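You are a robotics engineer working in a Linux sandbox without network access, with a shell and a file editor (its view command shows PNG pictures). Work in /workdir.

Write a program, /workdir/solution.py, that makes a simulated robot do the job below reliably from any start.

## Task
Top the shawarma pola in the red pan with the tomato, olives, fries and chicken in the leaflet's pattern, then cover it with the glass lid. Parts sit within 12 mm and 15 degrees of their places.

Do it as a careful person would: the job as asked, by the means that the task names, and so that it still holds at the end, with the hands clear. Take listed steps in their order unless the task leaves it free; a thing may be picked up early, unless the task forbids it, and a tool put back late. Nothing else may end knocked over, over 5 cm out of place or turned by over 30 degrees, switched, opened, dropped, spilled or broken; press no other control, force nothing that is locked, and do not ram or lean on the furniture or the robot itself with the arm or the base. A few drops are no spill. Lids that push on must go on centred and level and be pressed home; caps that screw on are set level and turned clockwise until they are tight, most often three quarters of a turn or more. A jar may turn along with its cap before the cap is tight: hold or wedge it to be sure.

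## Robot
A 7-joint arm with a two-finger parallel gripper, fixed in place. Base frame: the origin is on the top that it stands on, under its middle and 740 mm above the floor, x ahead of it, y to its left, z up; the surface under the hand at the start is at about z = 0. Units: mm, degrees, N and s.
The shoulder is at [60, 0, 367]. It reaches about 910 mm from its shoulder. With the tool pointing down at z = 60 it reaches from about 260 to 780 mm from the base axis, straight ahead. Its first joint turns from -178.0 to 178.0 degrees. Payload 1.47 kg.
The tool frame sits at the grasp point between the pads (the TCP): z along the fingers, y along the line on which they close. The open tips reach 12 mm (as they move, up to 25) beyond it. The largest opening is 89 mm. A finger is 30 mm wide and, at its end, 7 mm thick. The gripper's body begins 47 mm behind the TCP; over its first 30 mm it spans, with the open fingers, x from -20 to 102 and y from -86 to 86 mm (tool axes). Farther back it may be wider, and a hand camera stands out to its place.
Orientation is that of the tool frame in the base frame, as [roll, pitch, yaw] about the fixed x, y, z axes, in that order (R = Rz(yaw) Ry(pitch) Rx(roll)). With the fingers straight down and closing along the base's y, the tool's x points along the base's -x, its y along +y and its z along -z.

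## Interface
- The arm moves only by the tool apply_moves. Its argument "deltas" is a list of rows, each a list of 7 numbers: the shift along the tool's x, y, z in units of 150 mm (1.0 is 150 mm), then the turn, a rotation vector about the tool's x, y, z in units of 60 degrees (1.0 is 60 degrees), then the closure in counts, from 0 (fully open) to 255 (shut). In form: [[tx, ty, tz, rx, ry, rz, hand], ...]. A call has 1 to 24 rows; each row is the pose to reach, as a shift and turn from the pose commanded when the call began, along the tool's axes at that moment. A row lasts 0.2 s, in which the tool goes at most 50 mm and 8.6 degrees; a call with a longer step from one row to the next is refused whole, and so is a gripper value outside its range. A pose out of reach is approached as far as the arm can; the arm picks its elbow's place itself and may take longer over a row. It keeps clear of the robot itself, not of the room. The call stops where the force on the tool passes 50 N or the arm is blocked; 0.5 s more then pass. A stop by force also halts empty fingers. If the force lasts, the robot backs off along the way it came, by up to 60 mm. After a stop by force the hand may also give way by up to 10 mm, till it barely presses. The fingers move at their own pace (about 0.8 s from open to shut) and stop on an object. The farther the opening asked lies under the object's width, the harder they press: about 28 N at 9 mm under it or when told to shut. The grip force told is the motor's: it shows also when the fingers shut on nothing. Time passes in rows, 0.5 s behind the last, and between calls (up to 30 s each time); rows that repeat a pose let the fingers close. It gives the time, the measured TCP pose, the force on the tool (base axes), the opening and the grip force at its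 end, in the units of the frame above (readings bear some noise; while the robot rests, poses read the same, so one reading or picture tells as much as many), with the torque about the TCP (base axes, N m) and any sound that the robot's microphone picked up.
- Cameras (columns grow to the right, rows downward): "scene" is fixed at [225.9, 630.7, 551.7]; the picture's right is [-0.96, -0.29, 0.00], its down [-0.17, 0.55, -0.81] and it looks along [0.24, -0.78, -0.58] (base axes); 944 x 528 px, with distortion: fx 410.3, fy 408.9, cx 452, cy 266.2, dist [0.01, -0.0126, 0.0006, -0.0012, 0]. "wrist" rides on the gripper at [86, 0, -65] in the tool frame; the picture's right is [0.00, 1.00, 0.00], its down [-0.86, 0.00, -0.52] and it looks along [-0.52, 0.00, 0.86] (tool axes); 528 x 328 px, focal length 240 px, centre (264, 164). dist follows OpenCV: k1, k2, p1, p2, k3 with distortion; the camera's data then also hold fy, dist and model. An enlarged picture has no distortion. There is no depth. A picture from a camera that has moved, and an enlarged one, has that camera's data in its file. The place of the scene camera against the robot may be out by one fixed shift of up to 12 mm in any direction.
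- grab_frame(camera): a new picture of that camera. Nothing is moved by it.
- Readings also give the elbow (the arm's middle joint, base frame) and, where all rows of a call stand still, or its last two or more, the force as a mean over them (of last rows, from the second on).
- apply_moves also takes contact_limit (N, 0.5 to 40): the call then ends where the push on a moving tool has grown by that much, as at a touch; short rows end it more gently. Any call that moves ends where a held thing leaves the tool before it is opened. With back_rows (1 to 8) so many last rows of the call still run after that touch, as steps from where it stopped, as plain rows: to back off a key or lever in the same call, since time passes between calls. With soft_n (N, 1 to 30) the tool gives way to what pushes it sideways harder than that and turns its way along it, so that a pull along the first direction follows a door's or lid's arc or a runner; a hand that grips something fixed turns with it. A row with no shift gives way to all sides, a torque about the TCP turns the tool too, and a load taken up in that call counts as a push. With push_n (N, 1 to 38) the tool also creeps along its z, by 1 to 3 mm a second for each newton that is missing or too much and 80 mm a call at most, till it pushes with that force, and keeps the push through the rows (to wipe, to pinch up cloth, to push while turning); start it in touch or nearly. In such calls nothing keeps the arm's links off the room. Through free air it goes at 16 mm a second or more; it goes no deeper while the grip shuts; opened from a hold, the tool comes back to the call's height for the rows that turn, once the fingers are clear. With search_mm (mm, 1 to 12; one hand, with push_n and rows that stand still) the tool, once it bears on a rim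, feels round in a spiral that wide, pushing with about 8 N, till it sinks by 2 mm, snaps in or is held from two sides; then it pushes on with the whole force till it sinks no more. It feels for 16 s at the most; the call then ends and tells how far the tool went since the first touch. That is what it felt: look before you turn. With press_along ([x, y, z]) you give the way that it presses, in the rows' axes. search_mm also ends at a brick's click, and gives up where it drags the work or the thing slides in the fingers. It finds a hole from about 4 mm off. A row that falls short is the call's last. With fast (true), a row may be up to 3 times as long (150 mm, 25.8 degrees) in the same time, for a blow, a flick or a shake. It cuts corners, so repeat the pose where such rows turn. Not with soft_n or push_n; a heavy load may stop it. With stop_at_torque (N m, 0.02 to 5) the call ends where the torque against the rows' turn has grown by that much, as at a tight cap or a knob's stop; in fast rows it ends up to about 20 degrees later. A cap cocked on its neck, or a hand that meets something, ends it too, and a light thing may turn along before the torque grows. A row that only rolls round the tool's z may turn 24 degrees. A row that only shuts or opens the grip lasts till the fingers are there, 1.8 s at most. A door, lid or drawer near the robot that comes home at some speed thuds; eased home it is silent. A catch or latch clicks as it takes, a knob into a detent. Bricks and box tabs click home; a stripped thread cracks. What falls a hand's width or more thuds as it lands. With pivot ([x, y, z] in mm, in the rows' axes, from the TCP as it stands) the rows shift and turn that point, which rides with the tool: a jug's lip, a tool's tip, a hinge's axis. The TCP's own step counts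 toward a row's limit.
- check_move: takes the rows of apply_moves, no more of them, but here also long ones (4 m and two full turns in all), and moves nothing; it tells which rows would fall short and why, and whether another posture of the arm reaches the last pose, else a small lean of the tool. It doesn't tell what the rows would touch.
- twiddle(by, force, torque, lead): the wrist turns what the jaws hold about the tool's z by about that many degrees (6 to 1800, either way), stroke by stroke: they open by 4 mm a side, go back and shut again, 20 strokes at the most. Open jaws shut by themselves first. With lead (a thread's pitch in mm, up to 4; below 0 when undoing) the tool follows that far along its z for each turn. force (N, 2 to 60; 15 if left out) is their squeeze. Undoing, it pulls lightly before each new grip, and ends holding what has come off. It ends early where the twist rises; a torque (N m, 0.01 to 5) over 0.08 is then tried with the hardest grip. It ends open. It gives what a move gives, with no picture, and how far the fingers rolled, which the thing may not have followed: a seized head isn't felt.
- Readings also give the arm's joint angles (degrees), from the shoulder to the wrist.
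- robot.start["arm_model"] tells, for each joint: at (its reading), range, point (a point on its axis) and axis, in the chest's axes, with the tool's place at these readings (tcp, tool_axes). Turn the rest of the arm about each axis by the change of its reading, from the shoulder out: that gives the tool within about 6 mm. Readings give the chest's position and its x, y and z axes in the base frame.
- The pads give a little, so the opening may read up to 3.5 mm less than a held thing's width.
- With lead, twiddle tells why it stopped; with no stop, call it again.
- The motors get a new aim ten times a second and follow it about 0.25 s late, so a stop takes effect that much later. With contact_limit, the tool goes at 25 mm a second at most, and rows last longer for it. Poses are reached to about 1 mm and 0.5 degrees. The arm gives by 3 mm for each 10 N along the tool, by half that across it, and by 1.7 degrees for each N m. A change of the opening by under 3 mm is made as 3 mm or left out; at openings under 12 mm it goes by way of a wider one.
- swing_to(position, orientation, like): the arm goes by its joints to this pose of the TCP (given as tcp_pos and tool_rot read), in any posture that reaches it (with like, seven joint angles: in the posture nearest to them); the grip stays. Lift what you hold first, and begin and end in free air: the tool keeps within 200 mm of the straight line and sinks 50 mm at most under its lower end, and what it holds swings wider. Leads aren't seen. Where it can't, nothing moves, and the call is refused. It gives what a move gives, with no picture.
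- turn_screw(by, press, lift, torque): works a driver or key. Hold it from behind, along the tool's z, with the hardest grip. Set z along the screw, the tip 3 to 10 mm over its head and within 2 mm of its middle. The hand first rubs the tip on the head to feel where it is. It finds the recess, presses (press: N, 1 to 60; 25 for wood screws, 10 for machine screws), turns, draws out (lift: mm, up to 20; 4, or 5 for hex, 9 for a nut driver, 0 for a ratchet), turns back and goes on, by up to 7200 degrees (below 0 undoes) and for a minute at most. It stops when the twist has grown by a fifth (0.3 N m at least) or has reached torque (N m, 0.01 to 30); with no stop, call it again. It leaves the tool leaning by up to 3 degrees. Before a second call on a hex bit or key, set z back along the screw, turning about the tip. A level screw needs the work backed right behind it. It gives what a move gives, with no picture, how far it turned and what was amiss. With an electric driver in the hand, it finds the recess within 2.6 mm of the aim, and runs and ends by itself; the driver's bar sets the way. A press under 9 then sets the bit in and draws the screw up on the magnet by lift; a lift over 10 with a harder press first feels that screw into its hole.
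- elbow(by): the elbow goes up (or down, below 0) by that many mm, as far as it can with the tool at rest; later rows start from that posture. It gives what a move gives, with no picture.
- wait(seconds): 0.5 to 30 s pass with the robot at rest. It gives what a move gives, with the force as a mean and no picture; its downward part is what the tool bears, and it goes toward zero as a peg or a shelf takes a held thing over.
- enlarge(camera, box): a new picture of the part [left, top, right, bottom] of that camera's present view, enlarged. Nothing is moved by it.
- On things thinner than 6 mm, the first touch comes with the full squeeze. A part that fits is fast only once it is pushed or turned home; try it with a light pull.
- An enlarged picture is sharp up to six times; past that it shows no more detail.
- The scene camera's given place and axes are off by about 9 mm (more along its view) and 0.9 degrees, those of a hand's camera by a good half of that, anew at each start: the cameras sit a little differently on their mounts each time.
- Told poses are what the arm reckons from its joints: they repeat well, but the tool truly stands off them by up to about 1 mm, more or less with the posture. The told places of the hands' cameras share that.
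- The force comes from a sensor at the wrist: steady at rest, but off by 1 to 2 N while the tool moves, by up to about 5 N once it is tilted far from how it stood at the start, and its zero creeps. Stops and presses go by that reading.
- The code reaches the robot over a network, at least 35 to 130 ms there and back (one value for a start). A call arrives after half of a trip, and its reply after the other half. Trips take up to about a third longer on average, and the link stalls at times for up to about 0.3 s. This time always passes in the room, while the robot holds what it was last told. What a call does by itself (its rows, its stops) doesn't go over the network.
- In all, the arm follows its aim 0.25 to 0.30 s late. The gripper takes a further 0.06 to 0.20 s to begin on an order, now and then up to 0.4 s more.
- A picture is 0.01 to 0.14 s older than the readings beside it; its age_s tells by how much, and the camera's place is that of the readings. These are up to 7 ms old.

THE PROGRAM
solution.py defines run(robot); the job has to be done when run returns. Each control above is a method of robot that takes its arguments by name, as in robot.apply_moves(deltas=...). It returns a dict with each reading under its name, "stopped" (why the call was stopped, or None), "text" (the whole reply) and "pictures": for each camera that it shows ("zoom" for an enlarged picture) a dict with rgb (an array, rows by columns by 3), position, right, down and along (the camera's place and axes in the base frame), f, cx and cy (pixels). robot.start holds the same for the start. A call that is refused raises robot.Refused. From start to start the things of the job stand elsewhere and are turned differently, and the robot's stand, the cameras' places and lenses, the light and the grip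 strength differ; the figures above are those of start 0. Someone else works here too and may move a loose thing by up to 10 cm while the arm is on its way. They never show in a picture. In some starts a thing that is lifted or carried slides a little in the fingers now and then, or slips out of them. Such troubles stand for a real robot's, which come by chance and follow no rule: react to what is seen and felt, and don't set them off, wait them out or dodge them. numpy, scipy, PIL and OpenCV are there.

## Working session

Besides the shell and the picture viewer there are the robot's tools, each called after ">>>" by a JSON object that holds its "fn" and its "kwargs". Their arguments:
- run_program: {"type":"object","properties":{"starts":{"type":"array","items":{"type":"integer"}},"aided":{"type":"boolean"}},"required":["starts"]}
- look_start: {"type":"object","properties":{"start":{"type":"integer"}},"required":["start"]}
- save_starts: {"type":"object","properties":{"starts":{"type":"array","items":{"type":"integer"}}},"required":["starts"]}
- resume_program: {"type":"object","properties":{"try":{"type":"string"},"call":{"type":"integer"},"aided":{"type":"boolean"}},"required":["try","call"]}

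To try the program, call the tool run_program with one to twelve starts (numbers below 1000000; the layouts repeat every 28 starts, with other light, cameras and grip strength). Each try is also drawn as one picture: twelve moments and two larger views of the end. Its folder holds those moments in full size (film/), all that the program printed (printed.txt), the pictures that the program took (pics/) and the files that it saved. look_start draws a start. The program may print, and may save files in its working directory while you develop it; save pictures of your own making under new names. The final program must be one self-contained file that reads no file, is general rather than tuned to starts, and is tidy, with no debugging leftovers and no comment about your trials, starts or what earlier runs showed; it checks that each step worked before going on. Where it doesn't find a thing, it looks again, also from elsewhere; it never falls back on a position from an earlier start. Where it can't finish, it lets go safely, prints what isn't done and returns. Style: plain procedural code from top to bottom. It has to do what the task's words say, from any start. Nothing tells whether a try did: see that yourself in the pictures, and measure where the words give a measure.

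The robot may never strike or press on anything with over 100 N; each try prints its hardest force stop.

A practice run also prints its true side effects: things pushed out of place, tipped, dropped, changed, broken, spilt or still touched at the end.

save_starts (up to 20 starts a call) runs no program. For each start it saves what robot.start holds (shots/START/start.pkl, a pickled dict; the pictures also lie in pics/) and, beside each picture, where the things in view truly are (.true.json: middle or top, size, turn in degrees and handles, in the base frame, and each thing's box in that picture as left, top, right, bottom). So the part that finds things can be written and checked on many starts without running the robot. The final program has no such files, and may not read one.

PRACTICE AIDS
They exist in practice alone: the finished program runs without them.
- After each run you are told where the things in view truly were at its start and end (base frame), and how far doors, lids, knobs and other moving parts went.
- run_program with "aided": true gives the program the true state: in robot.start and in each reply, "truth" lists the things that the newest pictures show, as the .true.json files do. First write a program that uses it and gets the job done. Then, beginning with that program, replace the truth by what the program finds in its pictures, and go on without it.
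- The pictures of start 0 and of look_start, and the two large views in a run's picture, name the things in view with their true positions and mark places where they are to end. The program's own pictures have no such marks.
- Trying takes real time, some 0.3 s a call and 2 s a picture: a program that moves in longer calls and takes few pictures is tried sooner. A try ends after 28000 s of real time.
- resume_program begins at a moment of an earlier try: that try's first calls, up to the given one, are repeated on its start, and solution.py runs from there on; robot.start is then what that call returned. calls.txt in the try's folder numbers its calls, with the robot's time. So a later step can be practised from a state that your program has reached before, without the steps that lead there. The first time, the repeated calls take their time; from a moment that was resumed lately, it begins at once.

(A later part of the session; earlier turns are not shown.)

```bash
cd /workdir && wc -l src/*.py dev.py build.py && cat src/a_const.py src/b_motion.py
```

```text
  156 src/a_const.py
  118 src/b_motion.py
  164 src/c_pics.py
  163 src/d_scene.py
   90 src/e_pieces.py
  190 src/f_plan.py
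  481 src/g_job.py
   48 dev.py
    7 build.py
 1417 total
"""Top the pola with tomato, olives, fries and chicken as the leaflet shows, then put the lid on.

Units are mm and degrees in the base frame. A pose is [x, y, z, yaw, lean_x, lean_y]: at yaw 0 the
hand camera is on the side away from the robot, and the lean tips the fingers that way from plumb.
"""
import cv2
import numpy as np
from scipy import ndimage
from scipy.optimize import least_squares
from scipy.spatial.transform import Rotation

# Heights above the table, and sizes of the kitchenware.
MAT_Z, POLA_Z, RIM_Z = 10, 30, 65
POLA_RADIUS, PAN_RADIUS = 120, 124.5
HANDLE_REACH, HANDLE_WIDTH, HANDLE_Z = 158, 72, 53
LID_HEIGHT, KNOB_WIDTH, KNOB_HEIGHT = 60, 38, 13
SEAT_Z = 59  # the lid's foot when it sits in the pan's rim
LEAFLET_WIDTH, LEAFLET_HEIGHT, LEAFLET_DEPTH = 428, 265, 160
TABLE_BORDER = 40  # bare table between the mat and the front edge
STAND_FRONT, STAND_SIDE, STAND_Z = 135, 140, 105

# Length, width and height of each topping, in the leaflet's order.
SIZES = {'tomato': (34, 34, 10), 'olive': (19, 19, 10), 'fry': (64, 12, 12), 'chicken': (34, 23, 16)}
CHICKEN_OUTLINE = [(16.7, 2.9), (14.4, 8.3), (12.1, 10.1), (9.2, 10.9), (-4.3, 11.7), (-9.2, 11), (-14.9, 8.6),
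                   (-16.5, 6), (-15.7, -2.8), (-14.3, -5.2), (-10.2, -8.5), (-6.2, -10.8), (-2, -11.6), (8.3, -9.8),
                   (12.2, -7), (16, 0)]
# The leaflet's pattern: count, radius, first bearing from the handles' axis, turn from the radius.
PATTERN = {'tomato': (1, 0, 0, 0), 'olive': (6, 50, 30, 0), 'fry': (6, 68, 0, 0), 'chicken': (6, 88, 30, 90)}

SHIFT_ALLOWED, TURN_ALLOWED = 12, 15

# The opening that holds each topping. The tomato is soft and bears only a light grip.
GRIPS = {'tomato': 30.5, 'olive': 11, 'fry': 4, 'chicken': 14}

# The hand above its fingers, as x, y and z ranges in the tool frame: body, plug, camera and wrist.
HAND_BOXES = [((-38, 38), (-55, 55), (-170, -47)), ((-58, -38), (-25, 25), (-125, -77)),
              ((62, 108), (-25, 25), (-95, -46)), ((-55, 55), (-55, 55), (-340, -170))]
CAMERA = np.array([86, 0, -65])
SHOULDER = np.array([60, 0])
WIDE_OPEN = 89
HOME, HOME_JOINTS = (450, -45, 260), [0, 0, 0, 140, 0, 40, 0]

PLAN_Z = 20       # the level onto which pictures are flattened
CARRY_Z = 108     # at this height the fingers and what they hold pass over the pan
HOPELESS = 150    # a pose that costs this much is not tried

arm = {}
world = {}


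class Unfinished(Exception):
    """A step that the rest depends on could not be done."""


# ---------------------------------------------------------------- geometry

def unit(angle):
    return np.stack([np.cos(np.radians(angle)), np.sin(np.radians(angle))], -1)


def bearing(vector):
    return np.degrees(np.arctan2(vector[..., 1], vector[..., 0]))


def wrap(angle, span=360):
    return (angle + span / 2) % span - span / 2


def length(vector):
    return np.linalg.norm(vector, axis=-1)


def rotation(order, *angles):
    """Rotation matrices for every combination of these angles about the named fixed axes."""
    combinations = np.stack(np.meshgrid(*angles, indexing='ij'), -1).reshape(-1, len(order))
    return Rotation.from_euler(order, combinations, degrees=True).as_matrix()


def pose(position, yaw=0.0, lean=(0.0, 0.0)):
    return np.array([*position, yaw, *lean], float)


def tool_axes(poses):
    none = np.zeros_like(poses[..., 0])
    lean = Rotation.from_rotvec(np.stack([poses[..., 5], -poses[..., 4], none], -1), degrees=True)
    yaw = Rotation.from_rotvec(np.stack([none, none, poses[..., 3]], -1), degrees=True)
    return (lean * yaw).as_matrix() * [1, -1, -1]


def circle(radius, z, centre=(0, 0)):
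    return np.column_stack([centre + radius * unit(np.arange(0, 360, 10)), np.full(36, z)])


def lattice(*ranges, spacing):
    """Points that fill a box."""
    ticks = [np.linspace(low, high, int(np.ceil(abs(high - low) / spacing)) + 1) for low, high in ranges]
    return np.stack(np.meshgrid(*ticks), -1).reshape(-1, len(ranges))


def shape(kind):
    """Points on the outside of a topping, about its middle."""
    half = np.array(SIZES[kind]) / 2
    if kind == 'fry':
        return lattice((-8, 8), (-0.5, 0.5), (-0.5, 0.5), spacing=1) * half / [8, 0.5, 0.5]
    if kind == 'chicken':
        return np.array([(*np.multiply(corner, np.sqrt(1 - z * z)), z * half[2])
                         for corner in CHICKEN_OUTLINE for z in (-0.97, -0.75, -0.4, 0, 0.4, 0.75, 0.97)])
    waist = 0.87 if kind == 'olive' else 0.97
    return np.vstack([circle(waist, -1), circle(1, -0.3), circle(1, 0.3), circle(waist, 1)]) * half


def is_round(kind):
    return SIZES[kind][0] == SIZES[kind][1]


def period(kind):
    """The least turn after which a long topping looks the same."""
    return 360 if kind == 'chicken' else 180


def tip_length(opening):
    """How far the fingertips reach beyond the TCP."""
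    return np.sqrt(55 ** 2 - (opening / 2 - 9) ** 2) - 30


def finger_boxes(opening):
    """One finger with its linkage, as x, y and z ranges in the tool frame."""
    tip, inner = tip_length(opening), opening / 2
    return [((-15.5, 15.5), (inner, inner + 7), (tip - 14, tip)),
            ((-16, 16), (inner, inner + 14), (tip - 50, tip - 14)),
            ((-20, 20), (inner, inner + 30), (tip - 62, tip - 50)),
            ((-20, 20), (0, min(inner + 52, 88)), (tip - 85, tip - 62))]


def block(middle, yaw, half, top, rounding=0):
    """An upright box with rounded corners that stands on the table."""
    return {'middle': np.array(middle[:2], float), 'yaw': yaw, 'half': np.array(half), 'top': top,
            'rounding': rounding}


def outside(box, points):
    """The level distance of points from a block, negative within it."""
    local = (points[..., :2] - box['middle']) @ unit(box['yaw'] + np.array([0, 90])).T
    beyond = np.abs(local) - box['half'] + box['rounding']
    return length(np.maximum(beyond, 0)) + np.minimum(beyond.max(-1), 0) - box['rounding']


def in_pan(points):
    return length(points[..., :2] - world['pan']) < PAN_RADIUS


def ground(points, margin=0):
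    """The height of what lies under these points: pola, mat or table."""
    return np.where(in_pan(points), POLA_Z, np.where(outside(world['mat'], points) < margin, MAT_Z, 0))


# ---------------------------------------------------------------- moving

def take_reading(reply, yaw):
    """Note the hand's pose, with its yaw counted on from about this one, and the state of arm and fingers."""
    axes = Rotation.from_euler('xyz', reply['tool_rot'], degrees=True).as_matrix()
    lean = unit(bearing(axes[:, 2])) * np.degrees(np.arccos(np.clip(-axes[2, 2], -1, 1)))
    turned = -bearing(axes[:, 0] @ tool_axes(pose((0, 0, 0), 0, lean)))
    arm.update(pose=pose(reply['tcp_pos'], yaw + wrap(turned - yaw), lean), joints=reply['joint angles'],
               width=reply['grip_width'], holding=reply['finger_force'] > 0.8 and reply['grip_width'] > 6)


def path(ways, step=45, turn=8.3):
    """Poses in even steps along straight lines from the present pose through these."""
    poses, start = [], arm['pose']
    for end in ways:
        change = end - start
        count = int(np.ceil(max(length(change[:3]) / step, (abs(change[3]) + length(change[4:])) / turn)))
        poses += [start + change * number / count for number in range(1, count + 1)]
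        start = end
    return np.array(poses or [start])


def rows(start, poses):
    axes = tool_axes(start)
    shifts = (poses[:, :3] - start[:3]) @ axes / 150
    turns = Rotation.from_matrix(axes.T @ tool_axes(poses)).as_rotvec(degrees=True) / 60
    return [row + [arm['closure']] for row in np.hstack([shifts, turns]).tolist()]


def reachable(ways):
    return 'would fall short' not in arm['robot'].check_move(deltas=rows(arm['pose'], path(ways, 1000, 90)[:24]))


def follow(poses, **options):
    """Go through these poses, one to a row; false if the arm is stopped or falls short."""
    for first in range(0, len(poses), 24):
        part = poses[first:first + 24]
        reply = arm['robot'].apply_moves(deltas=rows(poses[first - 1] if first else arm['pose'], part), **options)
        take_reading(reply, part[-1, 3])
        dev_move(reply, part[-1], options)  # dev
        if reply['stopped'] or np.abs(arm['pose'] - part[-1]).max() > 5:
            return False
    return True


def set_opening(opening):
    """Ask for an opening; the fingers take it up during the next move."""
    arm['closure'] = round(255 * (1 - min(opening, WIDE_OPEN) / WIDE_OPEN))


def grip(opening):
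    set_opening(opening)
    follow(path([]))


def raised(where, z):
    return pose((*where[:2], max(where[2], z)), where[3], where[4:])


def backed(where, distance):
    """The pose drawn back along the fingers."""
    return pose(where[:3] - distance * tool_axes(where)[:, 2], where[3], where[4:])


def hover(where):
    """The pose above a grasp from which the hand can leave; close to its base the arm must stay low."""
    return raised(backed(where, 20), np.interp(length(where[:2] - SHOULDER), (160, 240), (75, CARRY_Z)))


def free_air(where):
    """The nearest pose in which the hand can turn, clear of the pan, the lid, the leaflet and the robot."""
    where = raised(where, CARRY_Z + (0 if world['lid'] is None else world['lid'][2] - MAT_Z))
    if world['leaflet'] is not None:
        middle, _, back = leaflet_frame()
        ahead = -back / LEAFLET_DEPTH
        where[:2] += ahead * max(0, 100 - (where[:2] - middle) @ ahead)
    where[0] = max(where[0], 300 + 3 * max(0, where[4]) + 0.35 * (where[2] - CARRY_Z))
    return where


def route(start, end):
    return [free_air(start), free_air(end), end]


def travel(end):
    return follow(path(route(arm['pose'], end)))


def lower(end, push=4):
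    """Ease the hand down to a pose; returns how far above it a touch ended the move."""
    near, last = backed(end, 20), backed(end, 6)
    creep = [last + (end - last) * share for share in (1 / 3, 2 / 3, 1)]
    follow(np.vstack([path([near, last], 20), creep]), contact_limit=push)
    return arm['pose'][2] - end[2]


def lift():
    return follow(path([backed(arm['pose'], 20), hover(arm['pose'])], 20))


def go_home():
    """Bring the open hand before the robot and the arm into its plainest posture."""
    set_opening(WIDE_OPEN)
    if not travel(pose(HOME)):
        travel(pose(HOME, arm['pose'][3]))
    try:
        reply = arm['robot'].swing_to(position=list(HOME), orientation=[180, 0, 0], like=HOME_JOINTS)
        take_reading(reply, 0)
    except arm['robot'].Refused:
        take_reading(arm['robot'].elbow(by=300), arm['pose'][3])
    note('home', np.array(arm['joints']).round())  # dev


def contorted():
    """Whether the elbow has swung far to one side or the wrist has rolled over."""
    return np.any(np.abs(arm['joints'][0:5:2]) > (75, 50, 75))
```

```bash
cd /workdir && cat src/g_job.py
```

```text
# ---------------------------------------------------------------- looking

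def snap(loaded=False):
    picture = arm['robot'].grab_frame(camera='wrist')['pictures']['wrist']
    view = as_view(picture, (arm['pose'], arm['width'], loaded))
    dev_view(view)  # dev
    return view


def look_from(where):
    """The view from a pose, or None if the hand does not get there."""
    return snap(arm['holding']) if where is not None and travel(where) else None


def close_up(view, place, reach):
    """An enlarged view of what lies about a place."""
    height, width = view['open'].shape
    half = np.array([width / height, 1]) * np.clip(reach * view['f'] / length(place - view['origin']), 28, height / 2)
    corner = np.clip(project(view, place) - half, 0, [width, height] - 2 * half)
    reply = arm['robot'].enlarge(camera='wrist', box=[int(value) for value in (*corner, *(corner + 2 * half))])
    zoom = as_view(reply['pictures']['zoom'], view['hand'])
    dev_view(zoom)  # dev
    return zoom


def circle_pan(near):
    """Three views of the pan from different sides."""
    views = []
    for yaw, lean, aside, height in ((80, 5, 70, 270), (0, 10, 50, 260), (-80, 5, 100, 330)):
        where = pose((0, 0, 0), yaw, unit(yaw) * lean)
        where[:3] = np.append(near + unit(yaw) * aside, height) - tool_axes(where) @ CAMERA
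        views.append(look_from(where))
    return [view for view in views if view is not None]


def renewed(views):
    return [as_view(view['picture'], view['hand']) for view in views]


def sweep(shift):
    """Views along the table from high up."""
    stops = [((360, -90, 290), 0), ((600, -60, 340), 25), ((740, -30, 280), 38)]
    views = [look_from(pose(np.add(position, shift), 0, (lean, 0))) for position, lean in stops]
    return [view for view in views if view is not None]


def survey():
    """Find the kitchenware and the toppings, and calibrate the hand camera on the pola's edge."""
    for shift in ((0, 0, 0), (0, 80, 30), (10, -60, 50)):
        go_home()
        wide = sweep(shift)
        for view in wide[:1]:
            balance_white(view['picture'])
        world['mat'] = find_mat(wide) if wide else None
        if world['mat'] is None:
            continue
        near = max((spot_pan(view, world['mat']['middle'], 350) for view in wide), key=lambda spot: spot[0])[1]
        close = circle_pan(near)
        fit = fit_pan(close + wide[1:2], near, 5)
        if fit is None:
            continue
        world.update({'camera error': fit[:6], 'pan': fit[6:]})
        wide, close = renewed(wide), renewed(close)
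        world['mat'] = find_mat(wide + close)
        world.update(handles=find_handles(close + wide[1:2]), leaflet=find_leaflet(wide + close))
        if world['handles'] is not None and world['leaflet'] is not None:
            break
    else:
        raise Unfinished('the pan on its mat and the leaflet were not found')
    lids = [find_lid(view, np.append(world['mat']['middle'], MAT_Z), 450, 2) for view in wide]
    world['lid'] = next((lid for lid in lids[::-1] if lid is not None), None)
    for view in wide[::-1] + close:
        notice(view)
    look_over(np.array([240, world['mat']['middle'][1]]), 250)
    note('survey', {key: value for key, value in world.items() if key != 'pieces'})  # dev
    dev_map()  # dev


def pan_moved(view):
    if length(view['origin'][:2] - world['pan']) > 200:
        return False
    pixels = pola_edge(view, world['pan'])
    note('pan check', len(pixels), np.median(np.abs(off_circle(view, pixels, world['pan']))) if len(pixels) else None)  # dev
    return len(pixels) >= 20 and np.median(np.abs(off_circle(view, pixels, world['pan']))) > 2.8


def refind_pan():
    """Measure the pan anew and forget what was known about the pieces in it."""
    world['pieces'] = [piece for piece in world['pieces'] if not in_pan(piece['middle'])]
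    for _ in range(4):
        views = circle_pan(world['pan'])
        fit = fit_pan(views, world['pan'], 0.5)
        if fit is None:
            continue
        moved, world['pan'] = length(fit[6:] - world['pan']), fit[6:]
        handles = find_handles(views)
        note('REFIND PAN', fit, handles)  # dev
        if handles is not None and moved < 30:
            world['handles'] += wrap(handles - world['handles'], 180)
            for view in views:
                notice(view)
            return
    raise Unfinished('the pan was moved and not found again')


def notice(view):
    """Bring the list of pieces up to date with a view."""
    mask = bare(view)
    middle = at_height(view, view['origin'] + view['axes'] @ [0, -0.2, 1], PLAN_Z)
    reach = min(330, 1.1 * view['origin'][2])
    plan = flatten(view, middle, reach, 1.25, mask)

    def in_sight(piece):
        points = piece['middle'] + 1.25 * (body(piece) - piece['middle'])
        within = np.abs(piece['middle'][:2] - middle[:2]).max() < reach - 40
        return within and sample(view, view['open'] & mask, points[None]).min() > 0.99

    seen = [piece for kind in SIZES for piece in pieces_in(plan, kind)]
    for piece in world['pieces']:
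        ray = view['origin'] - piece['middle']
        if in_sight(piece) and length(ray) < 280 and ray[2] > 0.85 * length(ray) and nearest(seen, piece, 12) is None:
            if not piece.pop('laid', False):
                forget(piece)
    for piece in seen:
        known = nearest(world['pieces'], piece, 14 if in_sight(piece) else 30)
        if known is None:
            world['pieces'].append(piece)
        elif in_sight(piece) and not (known.get('laid') and nearest([known], piece, 6)):
            forget(known)
            world['pieces'].append(piece)


def nearest(pieces, piece, limit):
    """The nearest of the pieces of the same kind, if it is within the limit."""
    gaps = [length(other['middle'][:2] - piece['middle'][:2]) if other['kind'] == piece['kind'] else np.inf
            for other in pieces]
    return pieces[np.argmin(gaps)] if min(gaps, default=np.inf) < limit else None


def forget(piece):
    world['pieces'] = [other for other in world['pieces'] if other is not piece]


def look_over(place, distance):
    """Look down on a place and note what is there; None if that fails or the pan has moved."""
    if contorted():
        go_home()
    view = look_from(viewpoint(np.append(place[:2], ground(place) + 6), distance))
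    if view is None:
        return None
    if pan_moved(view):
        return refind_pan()
    notice(view)
    return view


def sighting(view, piece):
    """A fine plan of a piece and the evidence in it for that piece alone."""
    zoom = close_up(view, piece['middle'], 50)
    middle = at_height(zoom, piece['middle'], PLAN_Z)
    plan = flatten(zoom, middle, 60, 0.5, bare(zoom))
    mask = ndimage.binary_opening(coloured(plan, piece['kind']), disc(3, 0.5))
    outline = at_height(zoom, body(piece), PLAN_Z)[:, :2]
    around = fill(mask.shape, (outline - plan['points'][0, 0, :2]) / 0.5)
    return plan, votes(plan, mask & (ndimage.distance_transform_edt(~around) < 20))


def examine(piece):
    """Look closely at a piece and return it as it lies, or None if it is not there."""
    view = look_over(piece['middle'], 165)
    piece = nearest(world['pieces'], piece, 20) or piece
    forget(piece)
    if view is None:
        return None
    kind = piece['kind']
    for _ in range(2):
        sightings = [sighting(view, piece)]
        fit = best_posture(kind, at_rest(kind, 3), sightings, piece['middle'])
        note('examine', kind, fit['middle'], round(bearing(fit['axes'][:, 0]), 1), 'tilt', tilt(kind, fit['axes']), 'share', round(fit['share'], 2))  # dev
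        if fit['share'] > 0.25 or not troubles(piece):
            break
        view = look_from(viewpoint(piece['middle'], 165, view))
        if view is None:
            return None
    if fit['share'] > 0.25 and (fit['share'] < 0.5 or over_edge(fit)):
        second = look_from(viewpoint(fit['middle'], 165, view))
        if second is not None:
            sightings.append(sighting(second, fit))
            fit = best_posture(kind, leaning(fit), sightings, fit['middle'])
            note(' two views', fit['middle'], round(bearing(fit['axes'][:, 0]), 1), 'tilt', tilt(kind, fit['axes']), fit['axes'][:, 2], 'share', round(fit['share'], 2))  # dev
    dev_truth(fit)  # dev
    if fit['share'] < 0.35:
        return None
    world['pieces'].append(fit)
    return fit


# ---------------------------------------------------------------- laying the toppings

def slots(kind):
    """The places [x, y, yaw] that the leaflet gives to a kind of topping."""
    count, radius, first, turn = PATTERN[kind]
    angles = world['handles'] + first + np.arange(count) * 360 / count
    return np.column_stack([world['pan'] + radius * unit(angles), angles + turn])


def misfit(piece, slot, span):
    """How far a piece is from lying in a slot, as a share of what is allowed; turns count within the span."""
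    turn = 0 if is_round(piece['kind']) else wrap(bearing(piece['axes'][:, 0]) - slot[2], span)
    return max(length(piece['middle'][:2] - slot[:2]) / SHIFT_ALLOWED,
               np.hypot(turn, 0.4 * tilt(piece['kind'], piece['axes'])) / TURN_ALLOWED)


def empty_slots(kind):
    laid = [piece['middle'][:2] for piece in world['pieces'] if piece['kind'] == kind and piece.get('laid')]
    return [index for index, slot in enumerate(slots(kind))
            if all(length(middle - slot[:2]) > SHIFT_ALLOWED for middle in laid)]


def troubles(piece):
    """How often a look or a grasp has come to nothing near a piece."""
    return sum(length(missed[:2] - piece['middle'][:2]) < 25 for missed in world['missed'])


def loose_piece(kind):
    """The next piece to see to: the nearest to the pan's middle of those that have given least trouble."""
    def order(piece):
        return length(piece['middle'][:2] - world['pan']) + 200 * troubles(piece) + 300 * max(0.5 - piece['share'], 0)

    loose = [piece for piece in world['pieces'] if piece['kind'] == kind and not piece.get('laid')]
    return min((piece for piece in loose if troubles(piece) < 6), key=order, default=None)


def search(kind):
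    """Look over the table, part by part, until a loose piece of this kind shows."""
    note('SEARCH', kind)  # dev
    x, y = world['pan']
    places = [(x, y), (340, y + 120), (220, y + 90), (220, y - 90), (340, y - 130), (250, y - 290), (x, y - 170),
              (x + 190, y - 130), (x + 190, y + 130), (x, y + 170)]
    set_opening(WIDE_OPEN)
    for distance in (240, 180):
        for place in places:
            look_over(np.array(place), distance)
            if loose_piece(kind) is not None:
                return loose_piece(kind)
    return None


def distrust(place, reach):
    """Have the pieces near a place checked again."""
    for piece in world['pieces']:
        if length(piece['middle'][:2] - place[:2]) < reach:
            piece.pop('laid', None)


def pick(piece, grasp, opening):
    """Take hold of a piece and lift it."""
    set_opening(opening)
    if travel(hover(grasp)) and lower(grasp) < 4.5:
        grip(GRIPS[piece['kind']])
        note('gripped', arm['width'], DEV['grip'])  # dev
        if arm['holding'] and abs(arm['width'] - SIZES[piece['kind']][1]) < 6:
            forget(piece)
            lift()
            return True
        grip(opening)
    world['missed'].append(grasp)
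    distrust(grasp, 40)
    note('MISSED')  # dev
    lift()
    return False


def bring(piece, grasp, slot):
    """Carry the held piece over a slot; returns the pose in which to let go, or None."""
    options = (drop for _, drop in drops(piece, grasp, slot)) if arm['holding'] else ()
    drop = next((drop for drop in options if reachable(route(arm['pose'], hover(drop)) + [drop])), None)
    return drop if drop is not None and travel(hover(drop)) and arm['holding'] else None


def put(piece, grasp, drop, slack):
    """Lower the held piece and let go of it at most this far above the pose; false if that is not done."""
    short = lower(drop)
    note('lowered', round(short, 1), arm['width'], DEV['grip'])  # dev
    if not arm['holding'] or short > slack:
        note('BLOCKED')  # dev
        distrust(drop, 45)
        lift()
        return False
    grip(SIZES[piece['kind']][1] + 7)
    lift()
    turn = tool_axes(drop) @ tool_axes(grasp).T
    world['pieces'].append({**piece, 'middle': drop[:3] + turn @ (piece['middle'] - grasp[:3]),
                            'axes': turn @ piece['axes']})
    return True


def transfer(piece, index):
    """Bring a piece to a slot of the pattern or, failing that, to an open place on the mat."""
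    kind = piece['kind']
    plan = plan_pick(piece, slots(kind)[index]) or plan_pick(piece, spare_slot())
    if plan is None:
        note('NO PLAN')  # dev
        world['missed'].append(pose(piece['middle']))
        return
    grasp, opening = plan
    if not pick(piece, grasp, opening):
        return
    drop = bring(piece, grasp, slots(kind)[index])
    if drop is not None and pan_moved(snap(loaded=True)):
        refind_pan()
        drop = bring(piece, grasp, slots(kind)[index])
    if drop is not None and put(piece, grasp, drop, 5):
        return
    for _ in range(2):
        drop = bring(piece, grasp, spare_slot())
        if drop is not None and put(piece, grasp, drop, 25):
            look_over(slots(kind)[index], 200)
            return
    if arm['holding']:
        raise Unfinished(f'no place was found to put down the {kind}')
    note('LOST', arm['pose'])  # dev
    place = arm['pose'][:3]
    distrust(place, 90)
    set_opening(WIDE_OPEN)
    look_over(place, 240)


def lay(kind):
    """Fill the pattern's slots for one kind, checking each piece where it comes to lie."""
    tries = np.zeros(PATTERN[kind][0])
    for _ in range(4 * len(tries) + 8):
        piece = empty_slots(kind) and (loose_piece(kind) or search(kind))
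        if not piece:
            return
        place, piece = piece['middle'], examine(piece)
        if piece is None:
            world['missed'].append(pose(place))
            continue
        empty = empty_slots(kind)
        distances = length(slots(kind)[empty, :2] - piece['middle'][:2])
        index = empty[distances.argmin() if in_pan(piece['middle']) else distances.argmax()]
        error = misfit(piece, slots(kind)[index], period(kind) if tries[index] < 3 else 180)
        note('misfit', kind, index, round(error, 2))  # dev
        if error < min(0.3 + 0.15 * max(tries[index], 1), 0.9):
            piece['laid'] = True
        else:
            tries[index] += 1
            transfer(piece, index)


def top_pola():
    """Lay all the toppings, kind by kind, and look the pattern over until it is whole."""
    for _ in range(3):
        for kind in SIZES:
            lay(kind)
        set_opening(WIDE_OPEN)
        look_over(world['pan'], 230)
        dev_final()  # dev
        missing = [f'{len(empty_slots(kind))} x {kind}' for kind in SIZES if empty_slots(kind)]
        if not missing:
            return
    raise Unfinished(f'the pattern lacks {", ".join(missing)}, so the lid was left off')


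# ---------------------------------------------------------------- the lid

def locate_lid():
    """Look at the lid from two angles and return the middle of its foot, or None."""
    x, y = world['pan']
    guesses = [] if world['lid'] is None else [world['lid']]
    guesses += [np.array([x + ahead, y + aside, MAT_Z]) for ahead in (320, 220) for aside in (0, 90, -90)]
    for guess in guesses + [np.array([x, y, SEAT_Z])]:
        if contorted():
            go_home()
        first = look_from(viewpoint(guess + [0, 0, LID_HEIGHT], 220))
        foot = None if first is None else find_lid(first, guess, 150, 1)
        second = None if foot is None else look_from(viewpoint(foot + [0, 0, LID_HEIGHT], 190, first))
        again = None if second is None else find_lid(second, foot, 60, 0.7)
        note('lid', foot, again)  # dev
        if again is None:
            continue
        levels = np.arange(0, RIM_Z + 10)[:, None] + LID_HEIGHT
        steep, slanted = (at_height(view, spot + [0, 0, LID_HEIGHT], levels)
                          for view, spot in ((first, foot), (second, again)))
        gaps = length(steep - slanted)
        best = min(range(len(levels)), key=lambda level: gaps[level] - 4 * (level in (MAT_Z, SEAT_Z)))
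        note('lid levels', gaps.argmin(), gaps.min(), best, gaps[best], steep[best], slanted[best])  # dev
        if gaps[best] < 8:
            return (2 * steep[best] + slanted[best]) / 3 - [0, 0, LID_HEIGHT]
    return None


def knob_pose(foot, yaw, lean):
    """The pose that holds the knob of a lid with its foot here."""
    where = pose(foot + [0, 0, LID_HEIGHT - KNOB_HEIGHT / 2], yaw, unit(yaw) * lean)
    return backed(where, tip_length(KNOB_WIDTH) - 9)


def carry_lid():
    """Take the lid by its knob and set it on the pan, keeping track of where it is."""
    foot, seat = world['lid'], np.append(world['pan'], SEAT_Z)
    yaw = bearing(foot[:2] - SHOULDER)
    for lean in (40, 48, 55):
        grasp, drop = knob_pose(foot, yaw, lean), knob_pose(seat, yaw, lean)
        level = drop[2] + 25
        if reachable(route(arm['pose'], hover(grasp)) + [grasp, raised(grasp, level), raised(drop, level), drop]):
            break
    else:
        raise Unfinished('the lid is out of reach')
    set_opening(KNOB_WIDTH + 24)
    if not travel(hover(grasp)) or lower(grasp) > 4:
        note('LID BLOCKED')  # dev
        return
    grip(KNOB_WIDTH - 12)
    note('lid gripped', grasp, arm['width'], DEV['grip'])  # dev
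    if not arm['holding']:
        return
    arrived = follow(path([raised(arm['pose'], level), raised(drop, level)], 15))
    world['lid'] = np.append(foot[:2] + arm['pose'][:2] - grasp[:2], SEAT_Z if arrived else foot[2])
    if not arm['holding']:
        note('LID LOST')  # dev
        return
    view = snap()
    share, knob = spot_knob(view, world['lid'] + [0, 0, level - drop[2] + LID_HEIGHT], 15)
    note('held knob', share, knob, world['lid'])  # dev
    if arrived and share > 0.3:
        drop[:2] = arm['pose'][:2] + seat[:2] - knob[:2]
    elif not arrived:
        drop = grasp
    follow(path([raised(drop, level)], 15))
    follow(path([drop - [0, 0, 15, 0, 0, 0]], 2), contact_limit=6)
    note('seated', arm['pose'], arm['pose'] - drop, arm['width'])  # dev


def cover():
    """Put the lid on the pan, and again if it does not sit in the middle."""
    for attempt in range(6):
        set_opening(WIDE_OPEN)
        foot = locate_lid()
        note('lid at', foot, None if foot is None else foot[:2] - world['pan'])  # dev
        if foot is None:
            raise Unfinished('the lid was not found')
        world['lid'] = foot
        if length(foot[:2] - world['pan']) < 4 + attempt / 2 and foot[2] > RIM_Z - 15:
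            return
        carry_lid()
        grip(KNOB_WIDTH + 24)
        follow(path([backed(arm['pose'], 50)], 20))
    raise Unfinished('the lid may not sit squarely on the pan')


# ---------------------------------------------------------------- the job

def let_go():
    """Set down whatever is held where the hand is, and rise clear of it."""
    if arm['holding']:
        below = arm['pose'].copy()
        below[2] = ground(below) + tip_length(arm['width'])
        follow(path([below], 5), contact_limit=3)
        grip(arm['width'] + 12)
    lift()


def run(robot):
    joints = robot.start['joint angles']
    arm.update(robot=robot, closure=0)
    take_reading(robot.start, joints[0] + joints[2] - joints[6] - joints[4] * np.cos(np.radians(joints[5])))
    world.update({'camera error': np.zeros(6), 'white': np.zeros(3, np.float32), 'leaflet': None, 'lid': None,
                  'pieces': [], 'missed': []})
    try:
        survey()
        top_pola()
        cover()
        print('The pola is topped and covered.')
    except (Unfinished, robot.Refused) as reason:
        print(f'Not done: {reason}.')
        let_go()
    go_home()
```

```bash
cd /workdir && cat src/c_pics.py src/d_scene.py
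```

```text
# ---------------------------------------------------------------- pictures

def mounted(picture, error):
    """The picture's camera, corrected by a shift and a turn of its mount."""
    axes = np.column_stack([picture['right'], picture['down'], picture['along']])
    return {'origin': picture['position'] + axes @ error[:3],
            'axes': axes @ Rotation.from_rotvec(error[3:], degrees=True).as_matrix(),
            'f': picture['f'], 'centre': np.array([picture['cx'], picture['cy']])}


def project(view, points):
    seen = (points - view['origin']) @ view['axes']
    return seen[..., :2] / np.maximum(seen[..., 2:], 1) * view['f'] + view['centre']


def at_height(view, points, z):
    """Where the lines of sight through these points meet the level z."""
    rays = points - view['origin']
    return view['origin'] + rays * (z - view['origin'][2]) / rays[..., 2:]


def sight(view, pixels, z):
    """Where the lines of sight through these pixels meet the level z."""
    rays = np.column_stack([(pixels - view['centre']) / view['f'], np.ones(len(pixels))])
    return at_height(view, view['origin'] + rays @ view['axes'].T, z)


def fill(size, corners):
    """A mask of the convex hull of these pixels."""
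    hull = cv2.convexHull(np.round(np.clip(corners, -3e4, 3e4) * 16).astype(np.int32))
    return cv2.fillConvexPoly(np.zeros(size, np.uint8), hull, 1, shift=4) > 0


def covered(view, points):
    return fill(view['rgb'].shape[:2], project(view, points))


def sample(view, image, points):
    """The values of an image of this view at points in space, zero beyond its edge."""
    pixels = project(view, points).astype(np.float32)
    return cv2.remap(image.astype(np.float32), pixels, None, cv2.INTER_LINEAR)


def as_view(picture, hand):
    """A picture with its corrected camera and a mask of what the fingers and their load leave open."""
    view = mounted(picture, world['camera error'])
    view.update(picture=picture, hand=hand, rgb=cv2.GaussianBlur(picture['rgb'].astype(np.float32), (0, 0), 0.7))
    view['open'] = np.ones(view['rgb'].shape[:2], bool)
    where, opening, loaded = hand
    load = [((-55, 55), (0, opening / 2), (5, 30))] if loaded else []
    for ranges in finger_boxes(opening) + load:
        corners = lattice(*(np.array(ranges) + [-4, 4]), spacing=200)
        for side in (1, -1):
            view['open'] &= ~covered(view, where[:3] + corners * [1, side, 1] @ tool_axes(where).T)
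    return view


def colours(view, points, mask=True):
    """The colour, hue and saturation at a grid of points, and whether each is in sight."""
    rgb = sample(view, view['rgb'], points)
    logs = np.log(rgb + 4) - world['white']
    red, yellow = logs[..., 0] - logs[..., 1], logs[..., 1] - logs[..., 2]
    return {'view': view, 'points': points, 'rgb': rgb, 'seen': sample(view, view['open'] & mask, points) > 0.99,
            'framed': sample(view, np.ones(view['open'].shape), points) > 0.99,
            'hue': np.degrees(np.arctan2(yellow, red)), 'saturation': np.hypot(red, yellow)}


def flatten(view, middle, reach, step, mask=True, z=PLAN_Z):
    """The view as a plan of the square about a place."""
    ticks = np.arange(-reach, reach + step / 2, step)
    x, y = np.meshgrid(middle[0] + ticks, middle[1] + ticks)
    return {**colours(view, np.stack([x, y, np.full_like(x, z)], -1), mask), 'step': step}


def balance_white(picture):
    """Take the camera's colour cast from the green of the mat."""
    rgb = picture['rgb'].astype(np.float32)
    green = (rgb[..., 1] > 1.12 * rgb[..., 0]) & (rgb[..., 1] > 1.12 * rgb[..., 2])
    if green.mean() > 0.02:
        world['white'] = (np.median(np.log(rgb[green] + 4), 0) - [-0.38, 0, -0.32]).astype(np.float32)


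def disc(diameter, step):
    cells = int(diameter / step / 2) * 2 + 1
    return cv2.getStructuringElement(cv2.MORPH_ELLIPSE, (cells, cells))


def strokes(span, step):
    half = int(span / step / 2)
    return [fill((2 * half + 1,) * 2, half + half * unit(np.array([angle, angle + 180]))).astype(np.uint8)
            for angle in range(0, 180, 15)]


def backdrop(plan, values, stencils):
    """The values with every peak levelled into which none of the stencils fits."""
    values = np.where(plan['framed'], values, 1e3).astype(np.float32)
    return np.max([cv2.morphologyEx(values, cv2.MORPH_OPEN, stencil) for stencil in stencils], 0).clip(-1e3, 1e3)


def patch_areas(mask, step):
    """For each cell, the area of the patch that it belongs to."""
    labels = ndimage.label(mask)[0]
    return np.bincount(labels.ravel())[labels] * step ** 2 * mask


def coloured(plan, kind):
    """The cells of a plan that have the colour of this kind of thing."""
    hue, saturation, rgb, step = plan['hue'], plan['saturation'], plan['rgb'], plan['step']
    light = rgb.max(-1)
    grey = (saturation < 0.22) | ((hue < 15) & (hue > -120) & (saturation < 0.45))
    if kind == 'mat':
        mask = (hue > 108) & (saturation > 0.25)
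    elif kind == 'pola':
        mask = (hue > 40) & (hue < 108) & (saturation > 0.1) & (rgb[..., 1] > 0.7 * rgb[..., 0])
        mask &= light > 0.6 * np.median(np.append(light[mask & plan['seen']], 100))
    elif kind == 'paper':
        mask = grey & (light > 80)
    elif kind == 'knob':
        mask = (grey | ((hue < 55) & (saturation < 0.35))) & (light < 215)
        darker = cv2.morphologyEx(np.log(light + 4), cv2.MORPH_BLACKHAT, disc(60, step)) > 0.3
        mask &= darker | ~in_pan(at_height(plan['view'], plan['points'], POLA_Z))
    elif kind == 'tomato':
        glare = (hue > -50) & (hue < 22) & (saturation > 0.12) & (light > 190)
        mask = glare | ((hue > -15) & (hue < 33) & (saturation > np.where(hue < 22, 0.4, 0.6)))
        mask |= patch_areas(~mask, step) < 700
    elif kind == 'olive':
        dark = np.where(plan['seen'], 6 - np.log(light + 4), 0)
        dull = np.where(grey & plan['seen'], -np.log(np.maximum(saturation * (hue > 15), 0.04)), -np.log(saturation + 0.04))
        stencils = strokes(50, step)
        darker, duller = (values - backdrop(plan, values, stencils) for values in (dark, dull))
        mask = grey & (darker + 0.3 * duller > 0.4) & (darker > -0.1)
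        mask |= (darker > 0.55) & (cv2.dilate(mask.astype(np.uint8), disc(4, step)) > 0)
        mask &= ~coloured(plan, 'tomato')
    elif kind == 'fry':
        yellow = np.where((hue > 58) & (hue < 108), saturation, 0)
        mask = (yellow > 0.45) & (yellow > backdrop(plan, yellow, [disc(30, step)]) + 0.12)
    else:
        brown = (hue > 28) & (hue < np.where(light > 245, 90, 61)) & (saturation > 0.22)
        glow = np.where(brown, rgb[..., 0] + rgb[..., 1], 0)
        mask = glow > 1.15 * backdrop(plan, glow, strokes(55, step)) + 5
    return (mask | (patch_areas(~mask, step) < 100)) & plan['seen']


def votes(plan, mask):
    """1 where a plan shows the thing, -1 where it shows something else, 0 where it shows nothing."""
    cells = np.where(plan['seen'], 2.0 * mask - 1, 0).astype(np.float32)
    return cv2.GaussianBlur(cells, (0, 0), 1)


def match(plan, evidence, body, near):
    """Slide the outline that a body would show near a place over the evidence.

    Returns the votes that it gathers (mm2), their share of its area, and its best place in the plan.
    """
    view, step, z = plan['view'], plan['step'], plan['points'][0, 0, 2]
    outline = (at_height(view, near + body, z) - at_height(view, near, z))[:, :2] / step
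    half = int(np.abs(outline).max() + 3 / step) + 1
    inside = fill((2 * half + 1,) * 2, outline + half).astype(np.float32)
    fringe = cv2.dilate(inside, disc(5, step)) - inside
    scores = cv2.filter2D(evidence, -1, inside - 0.3 * fringe, borderType=cv2.BORDER_CONSTANT)
    best = np.unravel_index(scores.argmax(), scores.shape)
    return scores[best] * step ** 2, scores[best] / (inside.sum() + 0.3 * fringe.sum()), plan['points'][best]


# ---------------------------------------------------------------- finding the kitchenware

def table_plan(views, kind, z):
    """The cells of the table at a level, and which of them have this colour in any of the views."""
    plans = [flatten(view, (560, -100), 560, 2.5, z=z) for view in views]
    return plans[0]['points'][..., :2], np.any([coloured(plan, kind) for plan in plans], 0)


def find_mat(views):
    cells, green = table_plan(views, 'mat', MAT_Z)
    cells = cells[patch_areas(ndimage.binary_opening(green, disc(8, 2.5)), 2.5) > 8000]
    if not len(cells):
        return None
    middle, size, yaw = cv2.minAreaRect(cells.astype(np.float32))
    return block(middle, yaw, np.array(size) / 2 + 1, MAT_Z)


def find_leaflet(views):
    """The two ends of the leaflet's lower edge; it stands behind the mat and faces it."""
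    cells, paper = table_plan(views, 'paper', 0)
    from_mat = cells - world['mat']['middle']
    paper &= (outside(world['mat'], cells) > 5) & (from_mat[..., 1] < 0) & (np.abs(from_mat[..., 0]) < 430)
    cells = cells[patch_areas(ndimage.binary_opening(ndimage.binary_fill_holes(paper), np.ones((9, 9))), 2.5) > 6000]
    if not len(cells):
        return None
    normals = unit(np.arange(50, 130, 0.5))
    depths = (cells @ normals.T).max(0) - cells @ normals.T
    best = np.maximum(25 - depths, 0).sum(0).argmax()
    normal, along = normals[best], normals[best][::-1] * [1, -1]
    ends = cells[depths[:, best] < 18] @ along
    if abs(np.ptp(ends) - LEAFLET_WIDTH) > 30:
        return None
    return np.outer([ends.min(), ends.max()], along) + normal * ((cells @ normal).max() + 2)


def spot_pan(view, near, reach):
    """The rough middle of the pola and how much of it shows."""
    plan = flatten(view, near, reach + POLA_RADIUS, 3, z=POLA_Z)
    mask = coloured(plan, 'pola') & (outside(world['mat'], plan['points']) < 40)
    _, share, middle = match(plan, votes(plan, mask), circle(POLA_RADIUS, 0), np.append(near, POLA_Z))
    return share, middle[:2]


def pola_edge(view, middle):
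    """The pixels at which the pale pola meets the pan's dark wall."""
    rays, radii = unit(np.arange(0, 360, 3)), np.arange(106, 135, 0.5)
    points = np.dstack([middle + rays[:, None] * radii[:, None], np.full((len(rays), len(radii)), POLA_Z)])
    drop = -ndimage.gaussian_filter1d(sample(view, view['rgb'][..., 0], points), 2, axis=1, order=1)
    steepest = drop.max(1, keepdims=True)
    weights = np.maximum(drop - steepest / 2, 0) * (np.abs(radii - radii[drop.argmax(1), None]) < 4) + 1e-9
    edge = np.column_stack([middle + rays * np.average(0 * drop + radii, 1, weights)[:, None], points[:, 0, 2]])
    in_sight = (sample(view, view['open'], points).min(1) > 0.99) & (rays @ (view['origin'][:2] - middle) < 105)
    return project(view, edge[in_sight])


def off_circle(view, pixels, middle):
    return length(sight(view, pixels, POLA_Z)[:, :2] - middle) - POLA_RADIUS


def fit_pan(views, near, slack):
    """The error of the camera's mount and the pan's middle that make the pola the same circle in all views.

    The slack is how far the mount may be from what is known of it, in mm and in tenths of a degree.
    """
    def misfit(guess):
        rings = [off_circle(mounted(view['picture'], guess[:6]), pixels, guess[6:])
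                 for view, pixels in zip(views, rims)]
        return np.concatenate(rings + [(guess[:6] - world['camera error']) * [1, 1, 1, 10, 10, 10] / slack])

    spots = [(view, *spot_pan(view, near, 120)) for view in views]
    views = [view for view, share, _ in spots if share > 0.3]
    rims = [pola_edge(view, middle) for view, share, middle in spots if share > 0.3]
    found = np.r_[world['camera error'], near]
    for _ in range(3):
        if sum(map(len, rims)) < 24 * slack + 20:
            return None
        fit = least_squares(misfit, found, loss='soft_l1', f_scale=0.3)
        found = fit.x
        rims = [pola_edge({**view, **mounted(view['picture'], found[:6])}, found[6:]) for view in views]
    return found if np.percentile(np.abs(fit.fun), 80) < 1.5 else None


def find_handles(views):
    """The bearing of the axis through the pan's handles."""
    angles = np.arange(0, 180, 0.5)
    bar = lattice((HANDLE_REACH - 7, HANDLE_REACH - 3), (-20, 20), spacing=4)
    legs = lattice((133, 146), (27, 31), spacing=2)
    loop = np.vstack([bar, legs, legs * [1, -1]])
    loops = np.column_stack([np.vstack([loop, -loop]), np.full(2 * len(loop), HANDLE_Z)])
    points = np.append(world['pan'], 0) + loops @ rotation('z', angles).transpose(0, 2, 1)
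    darkness = 0
    for view in views:
        shade = np.log(view['rgb'].max(-1) + 10)
        dark = np.minimum(cv2.morphologyEx(shade, cv2.MORPH_BLACKHAT, disc(25, 1)), 0.6) * view['open']
        darkness = darkness + sample(view, dark, points).mean(1)
    darkness = ndimage.gaussian_filter1d(darkness, 2, mode='wrap')
    return angles[darkness.argmax()] if darkness.max() > 1.5 * np.median(darkness) + 0.1 else None


def knob_shape():
    """Points on the lid's knob, about the middle of its top."""
    return np.vstack([circle(KNOB_WIDTH / 2 - 2, 0), circle(KNOB_WIDTH / 2, -2), circle(KNOB_WIDTH / 2, -KNOB_HEIGHT)])


def spot_knob(view, near, reach):
    """How well the knob shows within reach of where its top should be, and its place."""
    plan = flatten(view, near, reach + KNOB_WIDTH / 2, 0.5, z=near[2])
    return match(plan, votes(plan, coloured(plan, 'knob')), knob_shape(), near)[1:]


def find_lid(view, near, reach, step):
    """The middle of the lid's foot, near a place on its level: a knob amid glass within a metal rim."""
    plan = flatten(view, near, reach + KNOB_WIDTH, step, z=near[2] + LID_HEIGHT)
    dark = coloured(plan, 'knob')
    wide = ndimage.binary_opening(dark | ~plan['seen'], disc(24, step), border_value=1)
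    labels, count = ndimage.label(dark & wide & (patch_areas(wide, step) < 3000))
    best, found = 0.25, None
    for label in range(1, count + 1):
        patch = labels == label
        _, share, top = match(plan, votes(plan, patch), knob_shape(), plan['points'][patch].mean(0))
        glass = colours(view, circle(85, near[2] + 8, top[:2])[None])
        rim = colours(view, np.array([circle(radius, near[2] + 8, top[:2]) for radius in range(113, 126, 3)]))
        in_sight = rim['seen'].all(0)
        if min(in_sight.sum(), glass['seen'].sum()) > 8 and outside(world['mat'], top) < 20:
            share *= np.mean(rim['saturation'].min(0)[in_sight] < 0.3) ** 2
            if share > best and np.mean(glass['hue'][glass['seen']] > 55) > 0.45:
                best, found = share, top - [0, 0, LID_HEIGHT]
    return found


def handle_blocks():
    return [block(world['pan'] + unit(angle) * (HANDLE_REACH - 18), angle, (18, HANDLE_WIDTH / 2), RIM_Z, 10)
            for angle in (world['handles'], world['handles'] + 180)]


def leaflet_frame():
    """The middle of the leaflet's lower edge, half that edge, and the way to the top of its back."""
    first, last = world['leaflet']
    half = (last - first) / 2
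    return first + half, half, unit(bearing(half) - 90) * LEAFLET_DEPTH


def bare(view):
    """The pixels that show pola, mat or table, and not the pan's wall, the lid or the leaflet."""
    pan = world['pan']
    solids = [np.vstack([circle(PAN_RADIUS + 2, z, pan) for z in (MAT_Z + 6, RIM_Z + 2)])]
    for angle in (world['handles'], world['handles'] + 180):
        corners = lattice((120, HANDLE_REACH + 2), (-41, 41), (HANDLE_Z - 8, HANDLE_Z + 8), spacing=100)
        solids.append(np.append(pan, 0) + corners @ rotation('z', angle)[0].T)
    solids.append(lattice((0, STAND_FRONT), (-STAND_SIDE, STAND_SIDE), (0, STAND_Z), spacing=400))
    if world['lid'] is not None:
        lid = world['lid']
        solids.append(np.vstack([circle(PAN_RADIUS + 4, lid[2] + z, lid[:2]) for z in (0, 14)]))
    if world['leaflet'] is not None:
        middle, half, back = leaflet_frame()
        rise = min(1, (view['origin'][2] - 40) / LEAFLET_HEIGHT)
        solids.append(np.array([[*(middle + side * half + up * back), up * LEAFLET_HEIGHT]
                                for side in (-1, 1) for up in (0, rise)]))
    hidden = np.any([covered(view, points) for points in solids], 0)
    pola = covered(view, circle(POLA_RADIUS - 2, POLA_Z, pan)) & covered(view, circle(POLA_RADIUS - 1, RIM_Z, pan))
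    return pola | ~hidden
```

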